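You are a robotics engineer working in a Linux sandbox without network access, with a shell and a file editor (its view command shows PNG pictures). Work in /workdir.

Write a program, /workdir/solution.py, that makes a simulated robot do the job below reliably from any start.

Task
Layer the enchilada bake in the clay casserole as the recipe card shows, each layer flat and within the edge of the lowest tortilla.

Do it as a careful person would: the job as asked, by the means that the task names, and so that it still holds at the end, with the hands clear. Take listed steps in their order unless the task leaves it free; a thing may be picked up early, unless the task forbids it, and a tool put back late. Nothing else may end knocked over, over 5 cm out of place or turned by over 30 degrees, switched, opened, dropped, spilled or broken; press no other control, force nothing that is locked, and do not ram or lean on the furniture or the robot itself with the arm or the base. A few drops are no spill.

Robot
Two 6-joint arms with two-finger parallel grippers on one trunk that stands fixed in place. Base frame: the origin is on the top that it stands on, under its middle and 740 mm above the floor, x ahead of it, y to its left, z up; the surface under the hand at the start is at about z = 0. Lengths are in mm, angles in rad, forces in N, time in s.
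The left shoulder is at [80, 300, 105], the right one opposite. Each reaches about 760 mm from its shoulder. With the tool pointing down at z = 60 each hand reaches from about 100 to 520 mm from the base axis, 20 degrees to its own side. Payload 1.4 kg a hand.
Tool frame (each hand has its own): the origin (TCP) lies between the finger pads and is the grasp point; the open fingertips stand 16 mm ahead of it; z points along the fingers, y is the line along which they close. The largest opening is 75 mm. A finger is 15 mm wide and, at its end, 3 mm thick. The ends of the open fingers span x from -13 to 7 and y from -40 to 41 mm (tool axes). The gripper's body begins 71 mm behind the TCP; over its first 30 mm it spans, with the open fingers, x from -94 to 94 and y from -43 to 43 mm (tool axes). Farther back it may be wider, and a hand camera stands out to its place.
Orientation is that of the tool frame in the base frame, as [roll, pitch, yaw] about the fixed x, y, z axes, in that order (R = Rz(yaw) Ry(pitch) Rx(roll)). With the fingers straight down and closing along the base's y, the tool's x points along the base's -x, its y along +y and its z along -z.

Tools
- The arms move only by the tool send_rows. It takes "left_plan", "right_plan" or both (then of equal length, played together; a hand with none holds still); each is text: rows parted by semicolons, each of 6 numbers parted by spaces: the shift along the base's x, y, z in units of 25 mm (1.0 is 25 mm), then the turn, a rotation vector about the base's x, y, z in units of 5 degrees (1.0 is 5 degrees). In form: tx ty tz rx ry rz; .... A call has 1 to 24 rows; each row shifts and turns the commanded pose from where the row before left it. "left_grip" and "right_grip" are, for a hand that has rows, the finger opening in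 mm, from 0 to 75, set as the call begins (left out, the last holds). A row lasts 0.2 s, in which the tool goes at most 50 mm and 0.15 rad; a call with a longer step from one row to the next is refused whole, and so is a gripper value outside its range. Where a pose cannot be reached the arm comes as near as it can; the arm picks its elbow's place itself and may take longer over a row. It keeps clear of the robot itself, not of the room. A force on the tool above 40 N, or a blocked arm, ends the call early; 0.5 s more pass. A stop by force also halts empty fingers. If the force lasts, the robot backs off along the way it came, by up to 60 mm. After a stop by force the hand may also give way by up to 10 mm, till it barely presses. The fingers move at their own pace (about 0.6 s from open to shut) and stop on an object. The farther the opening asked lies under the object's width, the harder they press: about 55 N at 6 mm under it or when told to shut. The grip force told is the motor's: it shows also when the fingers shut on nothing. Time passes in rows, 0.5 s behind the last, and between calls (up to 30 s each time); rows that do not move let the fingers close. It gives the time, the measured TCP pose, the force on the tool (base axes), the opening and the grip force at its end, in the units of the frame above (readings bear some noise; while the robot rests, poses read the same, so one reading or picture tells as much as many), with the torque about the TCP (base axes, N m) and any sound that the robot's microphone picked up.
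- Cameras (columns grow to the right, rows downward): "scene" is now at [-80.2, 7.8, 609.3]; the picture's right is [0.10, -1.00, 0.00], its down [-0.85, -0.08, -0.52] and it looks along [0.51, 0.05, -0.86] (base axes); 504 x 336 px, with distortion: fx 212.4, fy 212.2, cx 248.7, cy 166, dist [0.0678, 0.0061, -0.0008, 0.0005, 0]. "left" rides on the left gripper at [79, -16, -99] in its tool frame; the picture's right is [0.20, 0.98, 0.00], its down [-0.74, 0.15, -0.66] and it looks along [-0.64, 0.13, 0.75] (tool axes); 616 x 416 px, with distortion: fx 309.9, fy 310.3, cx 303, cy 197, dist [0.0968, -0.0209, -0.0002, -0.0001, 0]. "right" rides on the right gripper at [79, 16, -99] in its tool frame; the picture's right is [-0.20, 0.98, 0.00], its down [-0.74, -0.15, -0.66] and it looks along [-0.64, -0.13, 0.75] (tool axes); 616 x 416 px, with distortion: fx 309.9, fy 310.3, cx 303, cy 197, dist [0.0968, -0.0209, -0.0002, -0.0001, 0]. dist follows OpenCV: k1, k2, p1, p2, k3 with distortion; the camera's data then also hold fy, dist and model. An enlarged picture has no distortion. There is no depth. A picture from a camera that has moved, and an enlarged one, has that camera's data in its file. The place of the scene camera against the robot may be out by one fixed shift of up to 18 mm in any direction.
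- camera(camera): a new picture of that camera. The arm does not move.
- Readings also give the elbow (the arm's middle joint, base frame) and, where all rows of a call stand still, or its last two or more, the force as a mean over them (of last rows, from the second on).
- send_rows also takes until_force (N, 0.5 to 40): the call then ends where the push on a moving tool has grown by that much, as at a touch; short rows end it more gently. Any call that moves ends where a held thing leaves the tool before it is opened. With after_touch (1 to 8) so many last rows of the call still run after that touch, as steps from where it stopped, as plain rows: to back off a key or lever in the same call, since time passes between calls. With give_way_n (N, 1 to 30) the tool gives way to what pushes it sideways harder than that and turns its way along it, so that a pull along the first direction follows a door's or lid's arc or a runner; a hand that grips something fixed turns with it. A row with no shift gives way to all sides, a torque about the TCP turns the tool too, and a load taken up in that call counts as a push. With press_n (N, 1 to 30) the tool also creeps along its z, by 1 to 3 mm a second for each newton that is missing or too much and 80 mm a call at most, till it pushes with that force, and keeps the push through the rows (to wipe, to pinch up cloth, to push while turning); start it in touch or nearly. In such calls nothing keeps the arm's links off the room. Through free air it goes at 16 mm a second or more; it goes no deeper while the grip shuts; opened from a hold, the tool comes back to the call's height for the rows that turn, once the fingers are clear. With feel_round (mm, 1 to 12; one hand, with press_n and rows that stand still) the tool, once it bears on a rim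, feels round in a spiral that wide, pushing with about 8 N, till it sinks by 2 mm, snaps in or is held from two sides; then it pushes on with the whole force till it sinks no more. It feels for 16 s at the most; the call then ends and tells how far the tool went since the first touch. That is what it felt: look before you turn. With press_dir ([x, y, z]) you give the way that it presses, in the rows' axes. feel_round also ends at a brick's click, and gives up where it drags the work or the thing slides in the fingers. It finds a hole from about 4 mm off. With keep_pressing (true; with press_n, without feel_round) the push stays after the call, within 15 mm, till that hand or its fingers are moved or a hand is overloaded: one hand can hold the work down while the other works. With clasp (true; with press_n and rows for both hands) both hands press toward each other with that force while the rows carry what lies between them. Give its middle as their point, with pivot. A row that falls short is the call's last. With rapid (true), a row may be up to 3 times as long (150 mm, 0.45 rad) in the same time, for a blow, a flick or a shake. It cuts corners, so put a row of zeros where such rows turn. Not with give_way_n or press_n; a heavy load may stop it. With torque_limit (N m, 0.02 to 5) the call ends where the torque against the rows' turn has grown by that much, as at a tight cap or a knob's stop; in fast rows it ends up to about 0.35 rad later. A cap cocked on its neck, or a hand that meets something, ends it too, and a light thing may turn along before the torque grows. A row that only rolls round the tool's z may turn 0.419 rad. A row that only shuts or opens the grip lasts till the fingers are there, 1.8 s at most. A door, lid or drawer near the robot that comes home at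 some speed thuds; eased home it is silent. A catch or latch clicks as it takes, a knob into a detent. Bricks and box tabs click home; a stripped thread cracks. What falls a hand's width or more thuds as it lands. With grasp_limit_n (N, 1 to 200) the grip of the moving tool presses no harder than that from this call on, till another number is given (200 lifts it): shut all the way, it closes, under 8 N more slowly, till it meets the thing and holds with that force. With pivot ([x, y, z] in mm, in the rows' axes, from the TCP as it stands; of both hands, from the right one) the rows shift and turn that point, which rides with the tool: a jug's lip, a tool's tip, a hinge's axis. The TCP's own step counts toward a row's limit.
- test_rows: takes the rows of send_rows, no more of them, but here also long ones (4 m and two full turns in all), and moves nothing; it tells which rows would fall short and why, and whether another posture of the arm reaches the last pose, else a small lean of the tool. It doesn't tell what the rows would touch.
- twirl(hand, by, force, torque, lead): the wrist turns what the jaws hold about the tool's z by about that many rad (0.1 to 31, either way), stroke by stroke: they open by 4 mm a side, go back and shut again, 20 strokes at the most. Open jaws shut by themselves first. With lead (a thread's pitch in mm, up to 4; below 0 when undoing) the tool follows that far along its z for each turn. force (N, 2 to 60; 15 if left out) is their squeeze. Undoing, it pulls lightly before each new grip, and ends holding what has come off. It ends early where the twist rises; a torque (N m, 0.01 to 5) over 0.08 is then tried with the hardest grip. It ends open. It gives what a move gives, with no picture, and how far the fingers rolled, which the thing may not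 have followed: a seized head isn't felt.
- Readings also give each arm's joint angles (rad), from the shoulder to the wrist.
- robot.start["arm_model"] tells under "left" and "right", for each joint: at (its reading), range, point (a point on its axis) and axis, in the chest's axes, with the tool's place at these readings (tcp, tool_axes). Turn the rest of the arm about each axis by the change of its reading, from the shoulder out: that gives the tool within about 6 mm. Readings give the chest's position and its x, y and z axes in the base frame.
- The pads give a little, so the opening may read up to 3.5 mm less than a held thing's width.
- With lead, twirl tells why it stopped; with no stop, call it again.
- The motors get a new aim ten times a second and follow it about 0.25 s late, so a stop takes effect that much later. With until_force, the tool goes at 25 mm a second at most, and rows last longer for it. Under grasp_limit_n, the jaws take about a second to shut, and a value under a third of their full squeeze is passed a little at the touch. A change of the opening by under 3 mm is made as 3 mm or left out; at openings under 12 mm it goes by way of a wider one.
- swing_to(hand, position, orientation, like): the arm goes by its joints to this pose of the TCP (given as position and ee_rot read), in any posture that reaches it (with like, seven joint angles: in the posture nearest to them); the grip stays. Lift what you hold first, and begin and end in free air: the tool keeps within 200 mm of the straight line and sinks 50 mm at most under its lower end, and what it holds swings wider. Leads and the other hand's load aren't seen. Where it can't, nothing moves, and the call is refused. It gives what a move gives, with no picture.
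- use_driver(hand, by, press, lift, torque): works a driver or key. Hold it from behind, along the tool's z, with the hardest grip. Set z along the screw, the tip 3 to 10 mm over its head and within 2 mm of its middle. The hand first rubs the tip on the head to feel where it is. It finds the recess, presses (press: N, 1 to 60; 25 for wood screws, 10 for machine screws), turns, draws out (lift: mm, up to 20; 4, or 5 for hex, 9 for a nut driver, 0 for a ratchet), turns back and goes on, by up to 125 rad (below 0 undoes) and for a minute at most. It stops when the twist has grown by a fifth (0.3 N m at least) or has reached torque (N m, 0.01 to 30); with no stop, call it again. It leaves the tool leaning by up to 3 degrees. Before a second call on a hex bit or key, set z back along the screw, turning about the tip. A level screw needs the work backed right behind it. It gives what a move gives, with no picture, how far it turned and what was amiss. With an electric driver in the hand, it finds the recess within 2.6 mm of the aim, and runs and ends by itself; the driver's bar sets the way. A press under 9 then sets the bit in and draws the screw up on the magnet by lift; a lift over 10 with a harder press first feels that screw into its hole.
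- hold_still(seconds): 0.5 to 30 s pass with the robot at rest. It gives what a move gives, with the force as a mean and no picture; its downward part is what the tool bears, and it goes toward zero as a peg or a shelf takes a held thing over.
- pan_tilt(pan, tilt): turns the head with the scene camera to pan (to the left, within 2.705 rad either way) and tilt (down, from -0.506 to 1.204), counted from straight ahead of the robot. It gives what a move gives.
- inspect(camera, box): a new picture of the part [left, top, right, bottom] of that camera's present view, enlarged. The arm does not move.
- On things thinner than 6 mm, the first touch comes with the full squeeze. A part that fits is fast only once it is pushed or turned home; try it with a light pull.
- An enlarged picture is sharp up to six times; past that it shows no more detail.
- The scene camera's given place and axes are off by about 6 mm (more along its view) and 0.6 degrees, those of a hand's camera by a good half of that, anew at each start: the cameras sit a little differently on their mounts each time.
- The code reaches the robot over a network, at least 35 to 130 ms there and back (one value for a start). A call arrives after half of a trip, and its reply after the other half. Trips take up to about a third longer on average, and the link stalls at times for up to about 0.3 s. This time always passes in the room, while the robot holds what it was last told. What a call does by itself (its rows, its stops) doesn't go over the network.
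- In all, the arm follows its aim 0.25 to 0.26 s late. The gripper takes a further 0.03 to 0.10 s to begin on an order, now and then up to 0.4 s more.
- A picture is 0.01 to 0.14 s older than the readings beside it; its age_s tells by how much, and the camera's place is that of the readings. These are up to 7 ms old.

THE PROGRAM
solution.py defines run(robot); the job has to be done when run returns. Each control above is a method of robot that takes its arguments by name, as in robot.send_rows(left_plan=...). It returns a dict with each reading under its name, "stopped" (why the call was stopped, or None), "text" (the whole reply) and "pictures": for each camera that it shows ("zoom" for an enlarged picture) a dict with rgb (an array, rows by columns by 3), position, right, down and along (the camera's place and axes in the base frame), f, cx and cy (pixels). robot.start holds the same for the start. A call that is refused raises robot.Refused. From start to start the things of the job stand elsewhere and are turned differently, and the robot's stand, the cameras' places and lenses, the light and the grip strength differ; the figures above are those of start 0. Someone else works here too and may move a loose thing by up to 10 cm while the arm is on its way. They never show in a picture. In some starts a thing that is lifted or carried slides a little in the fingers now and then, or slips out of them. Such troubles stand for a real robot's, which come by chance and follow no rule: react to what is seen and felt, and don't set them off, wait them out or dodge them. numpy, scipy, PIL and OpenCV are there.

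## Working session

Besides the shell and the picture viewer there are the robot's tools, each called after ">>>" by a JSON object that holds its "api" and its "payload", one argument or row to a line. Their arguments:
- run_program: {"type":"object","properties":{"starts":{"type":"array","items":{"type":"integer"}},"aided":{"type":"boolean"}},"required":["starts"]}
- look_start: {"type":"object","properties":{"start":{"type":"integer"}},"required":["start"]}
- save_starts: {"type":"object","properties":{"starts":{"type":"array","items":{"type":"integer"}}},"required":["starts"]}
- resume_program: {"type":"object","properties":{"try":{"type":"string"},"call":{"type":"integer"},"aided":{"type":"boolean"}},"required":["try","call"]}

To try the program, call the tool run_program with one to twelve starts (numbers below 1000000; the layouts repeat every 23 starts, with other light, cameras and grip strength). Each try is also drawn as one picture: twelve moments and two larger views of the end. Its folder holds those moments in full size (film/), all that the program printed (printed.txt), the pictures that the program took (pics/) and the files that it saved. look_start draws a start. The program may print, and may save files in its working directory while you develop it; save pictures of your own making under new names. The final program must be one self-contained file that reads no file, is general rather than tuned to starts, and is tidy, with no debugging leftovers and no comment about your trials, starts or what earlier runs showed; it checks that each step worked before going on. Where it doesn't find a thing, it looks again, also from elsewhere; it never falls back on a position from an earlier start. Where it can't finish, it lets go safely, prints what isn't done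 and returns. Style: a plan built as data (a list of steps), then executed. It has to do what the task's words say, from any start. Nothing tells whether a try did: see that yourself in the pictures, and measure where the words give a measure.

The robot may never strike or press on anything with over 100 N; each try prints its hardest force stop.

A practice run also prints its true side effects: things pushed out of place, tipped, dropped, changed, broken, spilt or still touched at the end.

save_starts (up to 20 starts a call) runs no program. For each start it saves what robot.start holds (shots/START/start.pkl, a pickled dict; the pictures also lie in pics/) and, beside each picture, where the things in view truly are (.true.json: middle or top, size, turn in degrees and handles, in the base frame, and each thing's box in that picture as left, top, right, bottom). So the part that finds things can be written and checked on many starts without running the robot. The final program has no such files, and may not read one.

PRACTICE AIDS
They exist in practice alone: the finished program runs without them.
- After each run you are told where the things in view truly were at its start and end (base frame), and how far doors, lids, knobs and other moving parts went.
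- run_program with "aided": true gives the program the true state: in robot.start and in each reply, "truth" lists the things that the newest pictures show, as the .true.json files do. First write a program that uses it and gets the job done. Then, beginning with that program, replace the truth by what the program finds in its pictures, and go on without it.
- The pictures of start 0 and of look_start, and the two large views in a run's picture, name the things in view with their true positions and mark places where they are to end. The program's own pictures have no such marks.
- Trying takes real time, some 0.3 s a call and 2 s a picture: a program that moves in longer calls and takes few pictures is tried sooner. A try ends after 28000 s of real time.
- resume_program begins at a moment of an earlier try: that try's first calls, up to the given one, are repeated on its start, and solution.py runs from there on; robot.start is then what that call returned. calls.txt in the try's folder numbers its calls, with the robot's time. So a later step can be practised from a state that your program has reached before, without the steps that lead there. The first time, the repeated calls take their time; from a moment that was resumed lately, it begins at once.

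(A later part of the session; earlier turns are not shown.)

```bash
cd /workdir; cat src/p7*.py
```

```text
# ------------------------------------------------------------------------------------- the job

RECIPE = [(TORTILLA, 1), (CHEESE, 1), (MUSHROOM, 3), (TORTILLA, 1), (CHEESE, 1), (ONION, 3),
          (TORTILLA, 1), (CHEESE, 1), (JALAPENO, 3)]
SEARCH_FIRST = np.array([460.0, -300.0, 0.0])
TRIES = 8

# Stances for looking round, in degrees: the turn toward the other arm, the pitch and the roll.
ROLLS = [(0, 72, roll) for roll in (0, 55, 110, -55, -110)]
GLANCES = [[(45, 78, 0), (35, 52, 0), (10, 52, 0), (-25, 62, 0)],
           [(55, 66, 40), (25, 62, -40), (-5, 46, 40), (-20, 70, -40)]]


@dataclass
class Held:
    """What a hand holds, how, the poses by which it was lifted, and the thing's turn from the hand's heading."""
    arm: Arm
    kind: Kind
    hold: Hold
    lift: list
    turn: float = 0.0


class Cook:
    """Keeps track of the table and the stack, and carries out the steps."""

    def __init__(self, robot):
        self.arms = [Arm(robot, name) for name in SIDES]
        self.room = Room(self.arms)
        self.busy = self.held = self.spot_heading = None
        self.off_centre, self.height = np.zeros(3), DISH_FLOOR
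        self.laid, self.dropped = [], False  # where the top layer's pieces lie, from the stack's middle
        self.slat_headings = {}
        self.tried, self.views = [], []  # both within the present step

    # Getting about

    def go(self, arm, goal, opening=None, load=None, pace=34):
        """Brings an arm to these joint angles, after the other one has made way."""
        if arm is not self.busy:
            self.busy = None
            for other in self.arms:
                if other is not arm:
                    self.rest(other)
            self.busy = arm
        arm.swing(route(arm, self.room, goal, max(arm.opening, opening or 0), load), pace, grip=opening)

    def rest(self, arm):
        arm.swing(route(arm, self.room, resting(arm, self.room), arm.opening), 34)

    def view(self, arm, points, distance):
        """A shot of some points, unlike the last ones of that place, with the fingers shut so that they hide little."""
        centre = points.mean(0)
        earlier = [joints for other, there, joints in self.views if other is arm and norm(there - centre) < 70]
        joints = viewpoint(arm, self.room, points, distance, earlier[-4:])
        self.views.append((arm, centre, joints))
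        self.go(arm, joints, 0)
        return arm.look()

    def glance(self, arm, stances, opening):
        shots = []
        for turn, pitch, roll in stances:
            joints = stance(arm, -arm.side * np.radians(turn), 225, 195, pitch)
            joints[5] = np.radians(roll)
            arm.swing([joints], 36, grip=opening)
            shots.append(arm.look())
        return shots

    # Finding things

    def places(self, *kinds):
        """Where either arm has seen things of these kinds, each thing once."""
        places = []
        for arm in self.arms:
            places += [place for place in map(arm.model.centre, arm.model.known(*kinds))
                       if all(norm(place - other) > 1.2 * kinds[0].radius for other in places)]
        return places

    def forget(self, kind, place):
        for arm in self.arms:
            if landmark := arm.model.nearest(kind, place, 1.3 * kind.radius):
                arm.model.drop(landmark)

    def miss(self, kind, place):
        """Notes that a thing has gone from a place, and is likely to be near it."""
        self.forget(kind, place)
        self.room.looks[norm((TABLE - place)[..., :2]) < 125] = -1

    def survey(self):
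        """Calibrates both arms, and finds the casserole, the sheets, the card and the walls."""
        views, room = [], self.room
        for first, stances in zip((True, False), GLANCES):
            for arm in self.arms:
                model, shots = arm.model, []
                if first:
                    shots = self.glance(arm, ROLLS, 75)
                    model.fit_fingers(shots, arm.opening)
                    shots = [Shot(shot.rgb, shot.joints, model.free_view(arm.opening)) for shot in shots]
                shots += self.glance(arm, stances, 0)
                for shot in 2 * shots:
                    model.move_on(shot.joints)
                    spot_rounds(model, shot, rough=True)
                views += [(model, shot) for shot in shots]
            room.dish, room.card = next(iter(self.places(DISH)), None), None
            room.card, clearness = find_card(views, room)
            if room.dish is not None and clearness > 0.25:
                break
        else:
            raise Trouble("the casserole or the recipe card is not to be seen")
        right = [view for view in views if view[0].side < 0]
        room.right_wall = -350 - find_wall(right, room, vector(150, -350, 0), vector(650, -350, 0), vector(0, -1, 0))[0]
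        room.back_wall = 500 + find_wall(right, room, vector(500, room.right_wall + 20, 0),
                                         vector(500, room.right_wall + 400, 0), vector(1, 0, 0))[0]
        room.racks = [(place, kind.radius + 24) for kind in SHEETS for place in self.places(kind)]

    def search(self, kind):
        """Looks over the least seen parts of the table till a thing of this kind is known."""
        room = self.room
        reach = np.array([norm(TABLE - arm.base) + 30 * arm.side for arm in self.arms])
        likely = room.open_table(TABLE, TABLE + 200 * UP) & (room.distance(TABLE) > 15) & (reach.min(0) > 200)
        likely = likely * np.interp(reach.min(0), [620, 700], [1, 0]) * np.interp(TABLE[..., X], [100, 350], [0.1, 1])
        for _ in range(24):
            if self.places(kind):
                return
            hint = np.mean([*self.places(*TOPPINGS), SEARCH_FIRST], 0)
            need = likely * (0.04**room.looks + 0.04 * 0.6**room.looks) * np.exp(-norm(TABLE - hint) / 200)
            cell = np.unravel_index((need * gaussian_filter(need, 3)).argmax(), need.shape)
            arm, near = self.arms[reach[:, cell[0], cell[1]].argmin()], norm(TABLE - TABLE[cell]) < 110
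            points = TABLE[near & (need > 0.15 * need[cell])]
            room.looks += 0.5 * (norm(TABLE - TABLE[cell]) < 50)
            with suppress(NoRoom):
                shot = self.view(arm, np.r_[points, ring(TABLE[cell], 25, 8)], 240)
                spot_rounds(arm.model, shot)
                spot_toppings(arm.model, shot, room, TABLE[cell], 240)
        raise Trouble(f"no {kind.name} is to be seen")

    def choose(self, kind):
        """The thing of this kind to fetch next, and the arm for it, which is shown the casserole if need be.

        A sheet close to a shoulder is held steeply and may turn in the fingers, so it serves as the lowest.
        """
        def cost(arm, place):
            reach, to_dish = norm((place - arm.base)[:2]), norm((self.room.dish - arm.base)[:2])
            failed = sum(other is arm and norm(there - place) < 30 for other, there in self.tried)
            astray = any(m.lie and m.lie.on_stack and norm(arm.model.centre(m) - place) < 22
                         for m in arm.model.known(kind))
            return (abs(reach - (150 if self.height == DISH_FLOOR else 340)) + 3 * max(reach - 540, 0)
                    + 6 * max(to_dish - 520, 0) + 400 * failed - 900 * astray
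                    + 25 * (arm is not self.busy))

        self.search(kind)
        arm, place = min(product(self.arms, self.places(kind)), key=lambda pair: cost(*pair))
        self.tried.append((arm, place))
        if not any(dish.support > 0.45 for dish in arm.model.known(DISH)):
            self.find_dish(arm)
        return arm, place

    def find_dish(self, arm):
        """Has the arm look at the casserole till it knows where that stands."""
        for distance in (270, 270, 330, 330):
            shot = self.view(arm, ring(self.room.dish, DISH.radius, 20), distance)
            if self.sight_dish(arm, shot):
                return shot
        raise Trouble("the casserole is not where it was")

    def sight_dish(self, arm, shot):
        """Whether the shot shows the casserole; notes where."""
        spot_rounds(arm.model, shot)
        dishes = sorted(arm.model.known(DISH), key=lambda dish: dish.support)
        for dish in dishes[:-1]:
            arm.model.drop(dish)
        if dishes:
            place = arm.model.centre(dishes[-1])
            if norm(place - self.room.dish) > 30:
                self.forget(DISH, self.room.dish)
            self.room.dish = place
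        return bool(dishes) and dishes[-1].support > 0.45

    def stack(self, arm):
        """The middle of the stack's top, as this arm sees it."""
        dishes = arm.model.known(DISH)
        return at_height((arm.model.centre(dishes[0]) if dishes else self.room.dish) + self.off_centre, self.height)

    # Holding

    def check_hold(self):
        arm = self.held.arm
        if arm.opening < SHEET_THICKNESS / 3 or arm.squeeze < 1:
            raise Slipped(f"the {self.held.kind.name} has slipped from the fingers")

    def bring(self, pose, pace):
        """Carries what is held to a pose over the stack, and tells by how much a new look there shifts the stack."""
        arm = self.held.arm
        aimed = self.stack(arm)
        self.go(arm, arm.model.joints(pose), load=hanging(self.held.kind), pace=pace)
        self.check_hold()
        self.sight_dish(arm, arm.look())
        if norm(self.stack(arm) - aimed) > 25:
            raise Trouble("the casserole has been moved")
        return self.stack(arm) - aimed

    def release(self, opening, spot):
        self.check_hold()
        self.held.arm.grip(opening)
        self.held = None
        self.laid.append(spot)

    # Sheets

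    def take_sheet(self, kind):
        arm, place = self.choose(kind)
        model, shots = arm.model, []
        for _ in range(2):
            shots.append(self.view(arm, ring(place, kind.radius + 35, 20), 250))
            spot_rounds(model, shots[-1])
        sheet = model.nearest(kind, place, 45)
        if sheet is None:
            self.miss(kind, place)
            raise Trouble(f"the {kind.name} is not where it was")
        row, about = self.places(kind), self.slat_headings.get(kind)
        if kind is CHEESE and len(row) > 1:
            about = bearing(row[1] - row[0]) + np.pi / 2
        slats = find_slats(model, shots, sheet, about)
        hold = choose_edge(arm, self.room, sheet, slats, self.stack(arm))

        self.go(arm, model.joints(hold.pose(model.centre(sheet), -SLIDE_UNDER, 20, 28)), hold.opening)
        arm.glide(hold.pose(model.centre(sheet), -SLIDE_UNDER, out=26), pace=10)
        if sheet in follow_rounds(model, arm.look()):
            raise Trouble(f"the {kind.name} has been moved")
        centre = model.centre(sheet)
        arm.creep(hold.pose(centre, -SLIDE_UNDER, out=16), tries=2)
        arm.glide(hold.pose(centre, -SLIDE_UNDER), hold.pose(centre), pace=5)
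        arm.settle(hold.pose(centre), 2, 1)
        arm.grip(0, grasp_limit_n=SHEET_FORCE)
        model.loosen(sheet, 4)
        follow_rounds(model, arm.look())
        offset = (arm.tip - model.centre(sheet)) @ spin(Z, hold.heading)[:3, :3]
        self.forget(kind, centre)
        if not SHEET_THICKNESS / 3 < arm.opening < SLAT_WIDTH / 2:
            arm.grip(hold.opening)
            arm.glide(hold.pose(centre, -SLIDE_UNDER, out=26), pace=8)
            self.miss(kind, centre)
            raise Trouble(f"the fingers missed the {kind.name}")
        self.slat_headings[kind] = slats[0]
        lift = [hold.pose(centre), *peeling(arm, self.room, kind, hold, centre)]
        self.held = Held(arm, kind, replace(hold, offset=at_height(offset - vector(SHEET_SPRING, 0, 0), 9)), lift)
        arm.glide(*lift[1:], pace=12)

    def lay_sheet(self, kind):
        arm = self.held.arm
        hold = choose_trailing(arm, self.room, kind, self.held.hold, self.stack(arm))[0]
        self.bring(trailing(kind, hold, self.stack(arm))[0], 20)
        arm.glide(*trailing(kind, hold, self.stack(arm))[1:-1], pace=9)
        follow_rounds(arm.model, arm.look())
        stack = self.stack(arm)
        arm.creep(hold.pose(stack), tries=2)
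        self.release(12, np.zeros(3))
        arm.glide(hold.pose(stack, out=27), hold.pose(stack, up=50, out=34), pace=10)

    def sight_sheet(self, kind, shot):
        """Notes whether the sheet lies on top; the lowest one sets the middle for all the others."""
        model, stack = self.busy.model, self.stack(self.busy)
        if not sheet_on_top(model, shot, kind, self.room.dish, stack):
            return
        self.laid = [np.zeros(3)]
        if self.height == DISH_FLOOR:
            sheet = model.add(replace(kind, tint=(0, 1, 0)), stack + SHEET_THICKNESS * UP)
            model.fit_rounds(shot, [sheet], (28, 20, 12, 6, 3))
            if sheet.support > 0.5:
                self.off_centre += at_height(model.centre(sheet) - self.stack(self.busy), 0)
            model.drop(sheet)

    # Toppings

    def take_topping(self, kind):
        arm, place = self.choose(kind)
        model, room = arm.model, self.room
        shot = self.view(arm, ring(place, 45, 12), 190)
        follow_rounds(model, shot)
        spot_toppings(model, shot, room, place, 140)
        if room.in_dish(place):
            self.sight_toppings(kind, shot)
        topping = model.nearest(kind, place, 40)
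        if topping is None:
            self.miss(kind, place)
            raise Trouble(f"the {kind.name} is not where it was")
        if room.distance(place) < 150:
            room.card = find_card([(model, shot) for shot in arm.shots], room)[0]
        laid = [self.stack(arm) + spot + TOPPING_THICKNESS * UP for spot in self.laid]
        hold, place = choose_pinch(arm, room, topping, laid), model.centre(topping)
        self.go(arm, model.joints(hold.above(place, ABOVE_TOPPING)), min(hold.opening, 75))
        if not follow_topping(model, arm.look(), topping):
            self.miss(kind, place)
            raise Trouble(f"the {kind.name} has been moved")
        centre = model.centre(topping)
        arm.creep(hold.above(centre, 16), 10, within=2.5, tries=2)
        arm.creep(hold.pose(centre), 4, within=1.8, tries=4, lower=2)
        arm.grip(0, grasp_limit_n=PINCH_FORCE)
        self.forget(kind, centre)
        if arm.opening < 14:
            self.miss(kind, centre)
            raise Trouble(f"the fingers missed the {kind.name}")
        lift = [hold.pose(centre), hold.above(centre, ABOVE_TOPPING)]
        hold = as_if_level(replace(hold, opening=arm.opening + 12), topping, arm.tip - centre)
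        self.held = Held(arm, kind, hold, lift, topping.yaw - hold.heading)
        arm.glide(lift[1], pace=12, grip=arm.opening - PINCH_PLAY)

    def lay_topping(self, kind):
        arm, room, options = self.held.arm, self.room, []
        if self.spot_heading is None:
            self.spot_heading = bearing(arm.base - room.dish)
        for spot in free_spots(self.spot_heading, self.laid):
            face = self.stack(arm) + spot + TOPPING_THICKNESS * UP
            lengthwise = bearing(spot) + np.pi / 2 - self.held.turn
            with suppress(NoRoom):
                options.append((*choose_setting(arm, room, kind, self.held.hold, face, lengthwise), spot, face))
        if not options:
            raise NoRoom(f"there is no room to set the {kind.name} down")
        hold, _, spot, face = min(options, key=lambda option: option[1])
        face = face + self.bring(hold.above(face, ABOVE_STACK), 26)
        arm.glide(hold.pose(face), pace=9)
        arm.settle(hold.pose(face), 4, 1)
        self.release(hold.opening, spot)
        arm.glide(hold.above(face, ABOVE_STACK), pace=12)

    def sight_toppings(self, kind, shot):
        """Notes the toppings that lie on the stack; one that reaches over its edge is to be fetched again."""
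        model, stack = self.busy.model, self.stack(self.busy)
        for sighting in sight_on_cheese(model, shot, self.room, kind, stack):
            spot = at_height(sighting.centre - stack, 0)
            reach = norm((sighting.points() - stack)[:, :2]).max()
            if reach > TORTILLA.radius + 1 or model.nearest(kind, sighting.centre, 22):
                spot_stray(model, shot, sighting, stack)
            elif all(norm(spot - other) > 22 for other in self.laid):
                self.laid.append(spot)

    # Layers

    def sight_layer(self, kind, count):
        """Looks at the stack, and then closely at its sides, till that many pieces of the top layer are known."""
        arm, sight = self.busy, self.sight_sheet if kind in SHEETS else self.sight_toppings
        for side in [None, None, *ring(np.zeros(3), 55, 4)]:
            if len(self.laid) + sum(map(self.room.in_dish, self.places(kind))) >= count:
                break
            if side is None:
                sight(kind, self.find_dish(arm))
                continue
            with suppress(NoRoom):
                shot = self.view(arm, ring(self.stack(arm) + side, 25, 12), 200)
                follow_rounds(arm.model, shot)
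                sight(kind, shot)
        self.dropped = False

    def add_piece(self, kind, count):
        """Adds a piece to the top layer, unless that has come to this count by a drop."""
        if self.dropped:
            self.sight_layer(kind, count)
        if len(self.laid) < count:
            take, lay = (self.take_sheet, self.lay_sheet) if kind in SHEETS else (self.take_topping, self.lay_topping)
            if not self.held:
                take(kind)
            lay(kind)

    def check_layer(self, kind, count):
        """Counts the top layer's pieces anew, and makes up for a missing topping."""
        if not self.held:
            self.laid = []
            self.sight_layer(kind, count)
        seen = len(self.laid)
        if seen < count:
            if kind in TOPPINGS:
                self.add_piece(kind, count)
            raise Trouble(f"{seen} of {count} showed on the stack")
        self.height += SHEET_THICKNESS if kind in SHEETS else TOPPING_THICKNESS
        self.laid = []

    # Troubles and the end

    def back_off(self):
        """Lifts the working hand clear after a step has gone wrong."""
        arm = self.busy
        if arm is None:
            return
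        if not self.held and arm.opening < 10:
            arm.grip(14)
        for height in (50, 25, 10):
            poses = shift(height * (UP - np.outer([0, 0.4, 0.8], level(bearing(arm.tip - arm.base))))) @ arm.pose
            usable = joint_room(arm.model.joints(poses)) > 0.01
            if usable.any() and arm.tip[Z] < 80:
                arm.glide(poses[usable.argmax()], pace=10)
                return

    def attempt(self, step):
        """Whether the step worked, after some tries if need be."""
        for _ in range(TRIES):
            try:
                step.action(self, *step.arguments)
                self.tried, self.views = [], []
                return True
            except (Trouble, ValueError) as trouble:  # a fit to a poor picture may have no solution
                print(f"{step.words}: {trouble}")
                if isinstance(trouble, Slipped) and self.held:
                    self.miss(self.held.kind, self.busy.tip)
                    self.held, self.dropped = None, True
                with suppress(Trouble):
                    self.back_off()
        return False

    def put_back(self):
        """Sets down whatever is still held, where it was taken from."""
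        if self.held:
            arm, lift = self.held.arm, self.held.lift
            self.go(arm, arm.model.joints(lift[-1]), load=hanging(self.held.kind), pace=20)
            arm.glide(*raised(np.array(lift[::-1]), 3), pace=9)
            arm.grip(arm.opening + 12)
            self.held = None
            arm.glide(lift[0] @ shift([0, 0, -40]), pace=10)

    def clear_hands(self):
        for arm in self.arms:
            self.rest(arm)


@dataclass
class Step:
    words: str
    action: object
    arguments: tuple = ()


def make_plan():
    plan = [Step("look over the table", Cook.survey)]
    for layer, (kind, count) in enumerate(RECIPE, 1):
        for piece in range(1, count + 1):
            plan.append(Step(f"layer {layer}, {kind.name} {piece} of {count}", Cook.add_piece, (kind, piece)))
        plan.append(Step(f"check layer {layer}", Cook.check_layer, (kind, count)))
    return plan


LEAVING = [Step("let go", Cook.put_back), Step("take the hands away", Cook.clear_hands)]


def run(robot):
    cook, plan = Cook(robot), make_plan()
    while plan and cook.attempt(plan[0]):
        plan.pop(0)
    plan += [step for step in LEAVING if not cook.attempt(step)]
    print("Not done: " + "; ".join(step.words for step in plan) if plan else "The bake is layered.")
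```

```bash
cd /workdir; cat dev/sub.py; cat dev/dry.py | head -120; cat dev/log.py | head -120; grep -E "edge|trail" tmp/f22/dbg.txt | head -20
```

```text
def sub(p,*pairs):
    p='/workdir/src/'+p if '/' not in p else p
    s=open(p).read()
    for a,b in pairs:
        assert s.count(a)==1,(p,s.count(a),a)
        s=s.replace(a,b)
    open(p,'w').write(s)
"""Planning-only run: kinematic robot, perception replaced by the truth."""
import sys,os,glob,pickle,time; sys.path.insert(0,'/workdir/dev')
n=int(sys.argv[1]); os.makedirs(f'/workdir/tmp/f{n}',exist_ok=True); os.chdir(f'/workdir/tmp/f{n}')
exec(''.join(open(f).read() for f in sorted(glob.glob('/workdir/src/p*.py'))+['/workdir/dev/log.py','/workdir/dev/tail.py']))
from fake import Fake
T=[t for t in pickle.load(open('/workdir/tmp/layouts.pkl','rb'))[n%23]]
rng=np.random.default_rng(n)
KINDS={'tort':TORTILLA,'chee':CHEESE,'cass':DISH,'mush':MUSHROOM,'onio':ONION,'jala':JALAPENO}
W=[(k,np.array(t['centre'],float),np.radians(t.get('yaw',0))) for t in T for s,k in KINDS.items() if s in t['name']]
W=[(k,at_height(c,k.height) if k in ROUNDS else c+5*UP,y) for k,c,y in W]
for k in TOPPINGS:
    if sum(w[0] is k for w in W)<3: W.append((k,[w[1] for w in W if w[0] is DISH][0]*[1,1,0]+[150,-330,10],0.))
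dish=[c for k,c,y in W if k is DISH][0]; dx,dy=(-90,-350) if dish[1]<-100 else (0,-100) if dish[1]<80 else (0,0)
def see(m,shot,kinds,far):
    cam=m.camera(shot.joints); out=[]
    for k,c,y in W:
        if k in kinds and lookup(shot.free,m.project(cam,ring(c,k.radius,12))).mean()>.5 and norm(c-place_of(cam))<far:
            l=m.nearest(k,c,5) or m.add(k,c); l.yaw,l.support=y,1; out.append(l)
    return out
def spot_rounds(m,shot,rough=False): see(m,shot,ROUNDS,450)
def follow_rounds(m,shot): return []
def spot_toppings(m,shot,room,c,half,step=1):
    v=TopView(m,shot,at_height(c,14),half,4,.3); v.seen&=room.open_table(v.places,v.eye); room.looks+=v.shows_well(TABLE); out=[]
    for k,p,y in W:
        if k in TOPPINGS and lookup(v.seen,(ring(p,k.radius,12)-v.places[0,0])[:,1::-1]/4).mean()>.8 and (v.eye-p)[2]>.45*norm(v.eye-p):
            l=m.nearest(k,p,5) or m.add(k,p); l.yaw,l.support,l.lie=y,1,lie_of(p); out.append(l)
    return out
def follow_topping(*a): return True
def lie_of(p):
    b=np.array(([t for t in T if 'board' in t['name']]+[dict(centre=[470,-220,4])])[0]['centre']); t=min(T,key=lambda t:norm(t['centre']-p+5*UP)); d=abs(p-b)[:2]-[87.5,120]; i=d.argmax()
    up=bearing(np.eye(3)[i]*(b-p)); return Lie(up,d[i]+5*np.sin(np.radians(t.get('tilt',0))),np.radians(t.get('tilt',0)),p[2])
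def find_card(v,r): return shift([*{0:(550,130),1:(546,36),3:(502,-206),6:(544,154),7:(554,149),9:(547,150),10:(541,44)}.get(n%23,(545+dx,126+dy)),0]),1
def find_wall(v,r,a,b,o): return ((-350-(-475+dy)) if o[1] else 250+dx*2/3),1
def find_slats(m,sh,l,about):
    rack=[t for t in T if ('long' if l.kind is CHEESE else 'square') in t['name']]
    if l.kind is TORTILLA:
        P=sorted(W0,key=lambda p:p[0]); a,b=sorted(P[:2],key=lambda p:p[1]); i=np.argmin([norm(p-m.centre(l)) for p in (a,b,P[2])])
        return (np.radians(rack[0]['yaw']+90) if rack else bearing(b-a)-np.pi/2-np.radians(4)),(-5,4,0)[i]
    return (np.radians(rack[0]['yaw']+90) if rack else 0.),rng.uniform(-22,22)
W0=[c for k,c,y in W if k is TORTILLA]
if os.environ.get('TORT'): RECIPE[:]=[(TORTILLA,1)]*3
Calibration.fit_fingers=lambda *a:None; Calibration.fit_rounds=lambda *a:None
_f=Cook.forget
def forget(c,k,p):
    if c.busy.tip[Z]<30: W[:]=[w for w in W if not(w[0] is k and norm(w[1]-p)<10)]
    _f(c,k,p)
Cook.forget=forget
Cook.sight_sheet=Cook.sight_toppings=lambda c,k,s: setattr(c,'laid',[UP]*3)
run(Fake(n))


import pickle, builtins, time
np.set_printoptions(precision=1, suppress=True, linewidth=170)
_dbg = open('dbg.txt', 'w')
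def dbg(*a): builtins.print(*a, file=_dbg, flush=True)
LIMIT = 1700
class Spy:
    def __init__(s, robot):
        s.robot, s.start, s.Refused, s.calls, s.time = robot, robot.start, robot.Refused, [], 0
        s.truth = robot.start.get('truth'); s.tag = ''
    def __getattr__(s, name):
        def call(**kw):
            if s.time > LIMIT: raise KeyboardInterrupt
            r = getattr(s.robot, name)(**kw)
            s.calls.append((name, kw, s.tag, {k: ({c: {a: b for a, b in p.items() if a != 'rgb'} for c, p in v.items()} if k == 'pictures' else v) for k, v in r.items()}))
            s.time = r.get('time', s.time)
            if r.get('pictures') and r.get('truth'): s.truth = r['truth']
            w = [l for l in r['text'].split('\n') if 'short' in l or 'reach' in l or 'leant' in l or 'sound' in l or 'heard' in l]
            if r['stopped'] or w: dbg('   !!', len(s.calls), r['stopped'], w)
            return r
        return call
    def zoom(s, p, size=260):
        c = s.start['pictures']['scene']; v = np.array(p) - c['position']; d = v @ c['along']
        x, y = v @ c['right'] / d, v @ c['down'] / d; k = 1 + c['dist'][0] * (x * x + y * y)
        u, w = c['cx'] + c['f'] * x * k, c['cy'] + c['f'] * y * k; hw = c['f'] * size / d / 2
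        H, W = c['rgb'].shape[:2]
        b = [int(max(0, u - hw)), int(max(0, w - hw * 2 / 3)), int(min(W - 1, u + hw)), int(min(H - 1, w + hw * 2 / 3))]
        if b[2] > b[0] + 10 and b[3] > b[1] + 10: s.inspect(camera='scene', box=b)
    def true(s, name, near):
        L = [t for t in s.truth or [] if name in t['name']]
        return min(L, key=lambda t: norm(np.array(t['centre']) - near)) if L else None
    def save(s):
        st = {k: ({c: {a: b for a, b in p.items() if a != 'rgb'} for c, p in v.items()} if k == 'pictures' else v) for k, v in s.start.items()}
        pickle.dump((st, s.calls), open('log.pkl', 'wb'))
   edge left [243,331,19] hd 175 p 69 r 90 off [-48.3,-3.0,-3.2] w 40 spare 4.8
   edge right [255,-78,19] hd 5 p 57 r -90 off [-37.0,0.0,-1.0] w 35 spare 5.0
   edge left [385,425,19] hd 355 p 57 r -90 off [-49.7,-6.0,-1.0] w 35 spare 4.9
   edge right [234,-209,19] hd 170 p 65 r 90 off [-37.7,0.0,-3.1] w 35 spare 4.8
   edge left [231,497,19] hd 5 p 57 r -90 off [-48.9,12.0,-1.0] w 35 spare 4.3
   edge right [213,-339,19] hd 170 p 69 r -90 off [-34.7,9.0,-3.2] w 40 spare 6.1
```

```bash
cd /workdir; cat dev/tail.py | head -80; for n in $(seq 0 22); do echo "$n: $(grep 'edge' tmp/f$n/dbg.txt | awk 'NR==1||NR==3||NR==5' | sed 's/.*edge \(.\)[a-z]* .* p \([0-9]*\) .*off \[[^,]*,\([^,]*\),.* spare \(.*\)/\1 p\2 a\3 s\4 |/' | tr '\n' ' ')"; done
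```

```text
import inspect as _inspect, traceback
_run = run
def print(*a): builtins.print(*a); dbg('  >>', *a)
def _r(v, n=0): return str(np.round(np.asarray(v, float), n).astype(int if n == 0 else float).tolist()).replace(' ', '')
def _truth(robot, kind, near):
    L = [t for t in robot.truth or [] if kind.name[:4] in t['name'] or (kind is DISH and 'cass' in t['name'])]
    return min(L, key=lambda t: norm((np.array(t['centre']) - near) * [1, 1, 3]), default=None)
def _err(robot, m, l):
    t = _truth(robot, l.kind, m.centre(l))
    return l.kind.name[:2] + (_r((m.centre(l) - t['centre'] - 5 * UP)[:3 if l.kind in TOPPINGS else 2]) if t else '?')
def _hook(owner, name, after):
    old = getattr(owner, name) if owner else globals()[name]
    def new(*a, **k):
        r = old(*a, **k); after(r, *a, **k); return r
    setattr(owner, name, new) if owner else globals().__setitem__(name, new)
def _hooks(robot):
    S = robot.S = dict(cook=None, all=list(robot.truth or []))
    _hook(Cook, '__init__', lambda r, c, rb: S.update(cook=c))
    def looked(shot, arm, *a, **k):
        c, m = S['cook'], arm.model
        fn = [f.function for f in _inspect.stack(0) if hasattr(Cook, f.function)]
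        S['all'] += [t for t in robot.truth or [] if not any(o['name'] == t['name'] and norm(np.array(o['centre']) - t['centre']) < 8 for o in S['all'])]
        robot.snaps.append(dict(i=len(robot.calls) - 1, fn=fn, h=arm.name, q=shot.joints, w=arm.opening, state=m.state.copy(), cov=m.covariance.astype(np.float32),
                                marks=[(l.kind.name, l.index, l.yaw, l.support, l.lie and vars(l.lie)) for l in m.landmarks], height=c.height, off=c.off_centre, step=robot.tag,
                                held=c.held and c.held.kind.name, room=(c.room.dish, c.room.card, c.room.back_wall, c.room.right_wall, list(c.room.racks))))
    _hook(Arm, 'look', looked)
    old = Cook.attempt
    def attempt(c, step):
        robot.tag = step.words; dbg('==', step.words, 't', round(robot.time), 'cpu', round(time.process_time())); return old(c, step)
    Cook.attempt = attempt
    def surveyed(r, c):
        keep, robot.truth = robot.truth, S['all']
        dbg('  ', *[a.name[0] + ': ' + ' '.join(_err(robot, a.model, l) for l in a.model.landmarks) for a in c.arms], 'card', _r(place_of(c.room.card)[:2]), 'walls', c.room.right_wall, c.room.back_wall)
        robot.truth = keep
    _hook(Cook, 'survey', surveyed)
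    _hook(None, 'find_card', lambda r, *a: dbg('   card', round(r[1], 2)))
    _hook(None, 'find_wall', lambda r, *a: dbg('   wall', round(r[1], 2)))
    _hook(None, 'find_slats', lambda r, m, sh, l, ab: dbg('   slats', _r(np.degrees(r[0])), 'gap', r[1], 'racks', [t['yaw'] for t in S['all'] if 'rack' in t['name']][:2], _err(robot, m, l)))
    def hold(h): return 'hd %s p %s r %s off %s w %s' % (*(_r(np.degrees(v)) for v in (h.heading, h.pitch, h.roll)), _r(h.offset, 1), _r(h.opening))
    _hook(None, 'choose_edge', lambda h, arm, room, l, sl, st, *a: dbg('   edge', arm.name, _r(arm.model.centre(l)), hold(h), 'spare', _r(room_in_rack(arm.model, l, sl, h), 1)))
    _hook(None, 'choose_pinch', lambda h, arm, room, l, *_: dbg('   pinch', arm.name, _r(arm.model.centre(l)), _err(robot, arm.model, l), 'tilt', _r(np.degrees(leans(l.lie, h.heading))), 'turn', _r(np.degrees(h.heading - l.yaw) % 180), hold(h),
          'clear', _r(room.pose_clearance(arm, h.pose(arm.model.centre(l))[None], 60, True))))
    def gripped(r, arm, w, **k):
        dbg('   grip', _r(w), '->', arm.opening, 'tip', _r(arm.tip, 1), 'hd', _r(np.degrees(bearing(arm.pose[:3, 2]))), 'p', _r(np.degrees(np.arcsin(-arm.pose[2, 2]))), robot.calls[-1][3].get(arm.name + '_gripper_force'))
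    _hook(Arm, 'grip', gripped)
    def note(what):
        def after(r, *a, **k):
            h = r[0] if isinstance(r, tuple) else r
            robot.notes.append((what, len(robot.calls), robot.tag, a[0].name, dict(vars(h)), [x for x in a if isinstance(x, np.ndarray)], len(a)))
        return after
    for name in ('choose_trailing', 'choose_setting', 'choose_edge', 'choose_pinch'): _hook(None, name, note(name))
    _hook(Cook, 'take_sheet', lambda r, c, k: dbg('   held', _r(c.held.hold.offset, 1), 'tip', _r(c.held.arm.tip), c.held.arm.opening))
    _hook(Cook, 'take_topping', lambda r, c, k: dbg('   held', _r(c.held.hold.offset, 1), c.held.arm.opening))
    def result(r, c, kind, n):
        d = _truth(robot, DISH, c.room.dish)
        if not d: return
        d = np.array(d['centre'], float)
        L = [t for t in robot.truth if kind.name[:4] in t['name'] and norm((t['centre'] - d)[:2]) < 110]
        dbg('   RESULT', 'dish', _r((c.busy.model.centre(c.busy.model.known(DISH)[0]) - d)[:2]), 'off', _r(c.off_centre[:2], 1), 'h', c.height,
            *[_r(t['centre'] - at_height(d, 0)) + (' top %s open %s' % (t.get('top_z'), t.get('lies_open')) if kind in SHEETS else ' tilt %s' % t.get('tilt')) for t in L])
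    _hook(Cook, 'check_layer', result)
    _hook(Cook, 'sight_layer', lambda r, c, *a: dbg('   laid', *[_r(p[:2]) for p in c.laid], 'views', len(c.views), 'strays', len(c.places(*TOPPINGS)) and sum(norm((p - c.room.dish)[:2]) < 100 for p in c.places(*TOPPINGS))))
def run(robot):
    robot = Spy(robot); robot.snaps = []; robot.notes = []; _hooks(robot)
    try: _run(robot)
    except BaseException: dbg(traceback.format_exc())
    dbg('end', robot.time, 'calls', len(robot.calls), 'pics', len(robot.snaps), 'cpu', round(time.process_time())); robot.save(); pickle.dump(robot.snaps, open('snaps.pkl', 'wb')); pickle.dump(robot.notes, open('notes.pkl', 'wb'))
0: l p69 a-3.0 s4.6 | l p57 a6.0 s4.4 | l p57 a-6.0 s4.8 | 
1: l p69 a9.0 s5.1 | l p57 a3.0 s5.0 | l p57 a3.0 s1.8 | 
2: l p69 a-3.0 s4.6 | l p57 a-6.0 s4.8 | l p57 a6.0 s4.4 | 
3: r p57 a-6.0 s4.0 | r p57 a-3.0 s1.9 | r p57 a0.0 s5.0 | 
4: l p65 a3.0 s5.0 | l p57 a-6.0 s4.9 | l p57 a-3.0 s5.0 | 
5: l p69 a0.0 s4.8 | l p57 a3.0 s4.9 | l p57 a0.0 s5.0 | 
6: l p69 a-3.0 s5.1 | l p57 a0.0 s5.0 | l p57 a3.0 s4.6 | 
7: l p69 a-3.0 s5.1 | l p57 a0.0 s4.8 | l p57 a3.0 s5.0 | 
8: l p69 a-15.0 s2.8 | l p57 a0.0 s5.0 | l p57 a3.0 s4.4 | 
9: l p69 a0.0 s5.1 | l p57 a3.0 s4.7 | l p57 a0.0 s3.7 | 
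10: l p57 a0.0 s2.1 | l p57 a6.0 s4.8 | l p57 a6.0 s2.5 | 
11: l p69 a3.0 s5.1 | l p57 a0.0 s4.8 | l p57 a3.0 s4.9 | 
12: l p69 a-3.0 s5.1 | l p57 a0.0 s5.0 | l p57 a0.0 s5.0 | 
13: l p69 a0.0 s4.4 | l p57 a3.0 s4.6 | l p57 a3.0 s2.2 | 
14: l p69 a0.0 s5.1 | l p57 a0.0 s4.9 | l p57 a3.0 s2.4 | 
15: l p69 a0.0 s5.1 | l p57 a3.0 s4.7 | l p57 a9.0 s4.8 | 
16: l p69 a0.0 s4.5 | l p57 a-3.0 s5.0 | l p57 a0.0 s5.0 | 
17: l p69 a-6.0 s4.1 | l p57 a3.0 s4.7 | l p57 a0.0 s3.7 | 
18: l p69 a0.0 s4.7 | l p57 a-3.0 s5.0 | l p57 a0.0 s4.8 | 
19: l p69 a6.0 s5.1 | l p57 a3.0 s4.1 | l p57 a3.0 s1.7 | 
20: l p69 a-6.0 s4.4 | l p57 a3.0 s4.4 | l p57 a-9.0 s4.8 | 
21: l p65 a3.0 s4.9 | l p57 a0.0 s4.6 | l p57 a-3.0 s4.4 | 
22: l p69 a-3.0 s4.8 | l p57 a-6.0 s4.9 | l p57 a12.0 s4.3 | 
```

```bash
cd /workdir; cat dev/errs.py | head -60; cat dev/bite.py | head -40; cat dev/exp_f.py | head -60
```

```text
exec(open('/workdir/dev/rp.py').read())
def rows(name):
    r=Run(name); N=pickle.load(open(r.dir+'/notes.pkl','rb')); out=[]
    for e in [n for n in N if n[0]=='choose_edge']:
        tr=next((n for n in N if n[0]=='choose_trailing' and n[1]>e[1] and n[2]==e[2] and n[6]==5),None)
        if not tr or sum(n[0]=='choose_edge' and n[2]==e[2] for n in N)>1: continue
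        if not e[2].startswith('layer'): continue
        L=int(e[2][6]); what='tort' if 'tort' in e[2] else 'chee'
        k=next((k for k,x in enumerate(r.snaps) if x['i']>tr[1] and x['step'].startswith('check')),None)
        if k is None: continue
        T=r.truth(k); d=[np.array(t['centre']) for t in T if 'cass' in t['name']]
        if not d: continue
        S=[t for t in T if what in t['name'] and norm((t['centre']-d[0])[:2])<60]
        if not S: continue
        top=max(S,key=lambda t:t['centre'][2])
        if abs(top['centre'][2]-r.snaps[k]['height'])>9: continue
        err=(top['centre']-d[0]-(r.snaps[k]['off'] if L>1 else 0))@spin(Z,tr[4]['heading'])[:3,:3]
        out.append(dict(run=name,L=L,what=what,arm=e[3],pitch=np.degrees(e[4]['pitch']),roll=np.sign(e[4]['roll']),aside=tr[4]['offset'][1],along=tr[4]['offset'][0],p1=np.degrees(tr[4]['pitch']),hd=np.degrees(e[4]['heading']),hd1=np.degrees(tr[4]['heading']),ex=err[0],ey=err[1],pl=e[4]['offset'],n=next(x['w'] for x in r.snaps if x['i']>tr[1])))
    return out
if __name__=='__main__':
    R=[x for p in sys.argv[1:] for d in sorted(glob.glob(f'/workdir/runs/{p}_start*')) for x in rows(os.path.basename(d))]
    pickle.dump(R,open('/workdir/tmp/errs.pkl','wb')); np.set_printoptions(precision=2)
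    for nm,f in (('tort upper 57',lambda x:x['what']=='tort' and x['L']>1 and x['pitch']<62),('tort first 57',lambda x:x['L']==1 and x['pitch']<62),('tort steep',lambda x:x['what']=='tort' and x['pitch']>62),('cheese',lambda x:x['what']=='chee')):
        Q=[x for x in R if f(x)]
        if len(Q)<5: continue
        A=np.array([[1,x['aside'],x['roll'],x['along']-np.mean([y['along'] for y in Q])] for x in Q])
        for key in ('ex','ey'):
            y=np.array([x[key] for x in Q]); c=np.linalg.lstsq(A,y,rcond=None)[0]; res=y-A@c
            print(nm,len(Q),key,'mean %.1f sd %.1f max %.1f'%(y.mean(),y.std(),abs(y).max()),'coef(1,aside,roll,along)',c,'res sd %.1f max %.1f'%(res.std(),abs(res).max()),'n+',int((A[:,2]>0).sum()))
import pickle,numpy as np
R=pickle.load(open('/workdir/tmp/errs.pkl','rb')); np.set_printoptions(precision=2,suppress=True)
for x in R:
    x['mx']=x['along']+2*(x['run']>='021')-x['pl'][0]; x['my']=x['aside']-x['pl'][1]
    x['tx']=x['along']-x['ex']-x['pl'][0]; x['ty']=x['aside']-x['ey']-x['pl'][1]; x['py']=x['pl'][1]; x['one']=1; x['left']=x['arm']=='left'
def fit(Q,key,regs):
    A=np.array([[x[r] for r in regs] for x in Q],float); y=np.array([x[key] for x in Q]); c=np.linalg.lstsq(A,y,rcond=None)[0]
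    H=A@np.linalg.pinv(A); loo=(y-A@c)/(1-np.diag(H)); return '%s~%s %s loo rms %.1f max %.1f'%(key,'+'.join(regs),c,np.sqrt((loo**2).mean()),abs(loo).max())
for nm,f in (('tort upper 57',lambda x:x['what']=='tort' and x['L']>1 and x['pitch']<62),('tort first 57',lambda x:x['L']==1 and x['pitch']<62),('cheese',lambda x:x['what']=='chee')):
    Q=[x for x in R if f(x)]
    now=lambda a:'%.1f/%.1f'%(np.sqrt(np.mean(np.square(a))),np.abs(a).max())
    print(nm,len(Q),'now x',now([x['mx']-2-x['tx'] for x in Q]),'y',now([x['my']-x['ty'] for x in Q]),'meas sd',np.std([[x['mx'],x['my']] for x in Q],0),'mean',np.mean([[x['mx'],x['my']] for x in Q],0))
    for key,regs in (('tx',['one']),('tx',['one','mx']),('tx',['one','mx','roll']),('ty',['one']),('ty',['one','my']),('ty',['one','my','py']),('ty',['one','my','roll']),('ty',['one','my','mx'])): print('   ',fit(Q,key,regs))
_D = [[352.0, 129.0], [284.0, 20.0], [305.0, 124.0], [252.0, -216.0], [276.0, 140.0], [298.0, 135.0], [292.0, 139.0], [279.0, 139.0], [343.0, 31.0], [310.0, 129.0], [300.0, 29.0], [316.0, 133.0], [302.0, 25.0], [318.0, 118.0], [321.0, 26.0], [325.0, 127.0], [359.0, 134.0], [261.0, 132.0], [297.0, 130.0], [336.0, 25.0], [310.0, 131.0], [295.0, 123.0], [295.0, 127.0]]
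_STRAY, _ALT = (0, 1, 5, 12, 10), (16, 17, 19, 20)
_F, _cook, _bring, _spots, _setting = {}, [], Cook.lay_topping, free_spots, choose_setting
def _layout(c):
    t = [t for t in c.arms[0].robot.start['truth'] if 'cass' in t['name']][0]
    return int(norm(np.array(_D) - t['centre'][:2]).argmin())
def lay(c, kind): _cook[:] = [c]; return _bring(c, kind)
Cook.lay_topping = lay
def free_spots(h, laid):
    c = _cook[0]; n, tag = _layout(c), c.arms[0].robot.tag
    s = _spots(h + np.pi / 3 * (n in _ALT and c.height > 15), laid)
    for k, r in (('mushroom slice %d' % (n % 3 + 1), 64), ('onion slice %d' % ((n + 1) % 3 + 1), 52 + n % 5), ('ring %d' % ((n + 2) % 3 + 1), 57 + n % 4)):
        if n in _STRAY and k in tag and k not in _F:
            _F[k] = 1; dbg('   FAULT', k, r); return s / norm(s)[:, None] * r
    return s
def choose_setting(arm, room, kind, hold, spot, lengthwise):
    r = _setting(arm, room, kind, hold, spot, lengthwise)
    dbg('   setting off lengthwise', round(float(np.degrees(np.arcsin(abs(np.sin(r[0].heading - lengthwise)))))), 'cost', round(float(r[1]), 1)); return r
_stray = spot_stray
def spot_stray(model, shot, sighting, stack):
    _stray(model, shot, sighting, stack); m = model.nearest(sighting.kind, sighting.centre, 40); c = _cook[0]
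    t = _truth(c.arms[0].robot, m.kind, model.centre(m))
    dbg('   stray', _r(model.centre(m) - at_height(stack, 0)), 'score', round(float(sighting.score), 2), 'tilt', _r(np.degrees(m.lie.tilt)), 'true tilt', t and t.get('tilt'), _err(c.arms[0].robot, model, m))
```

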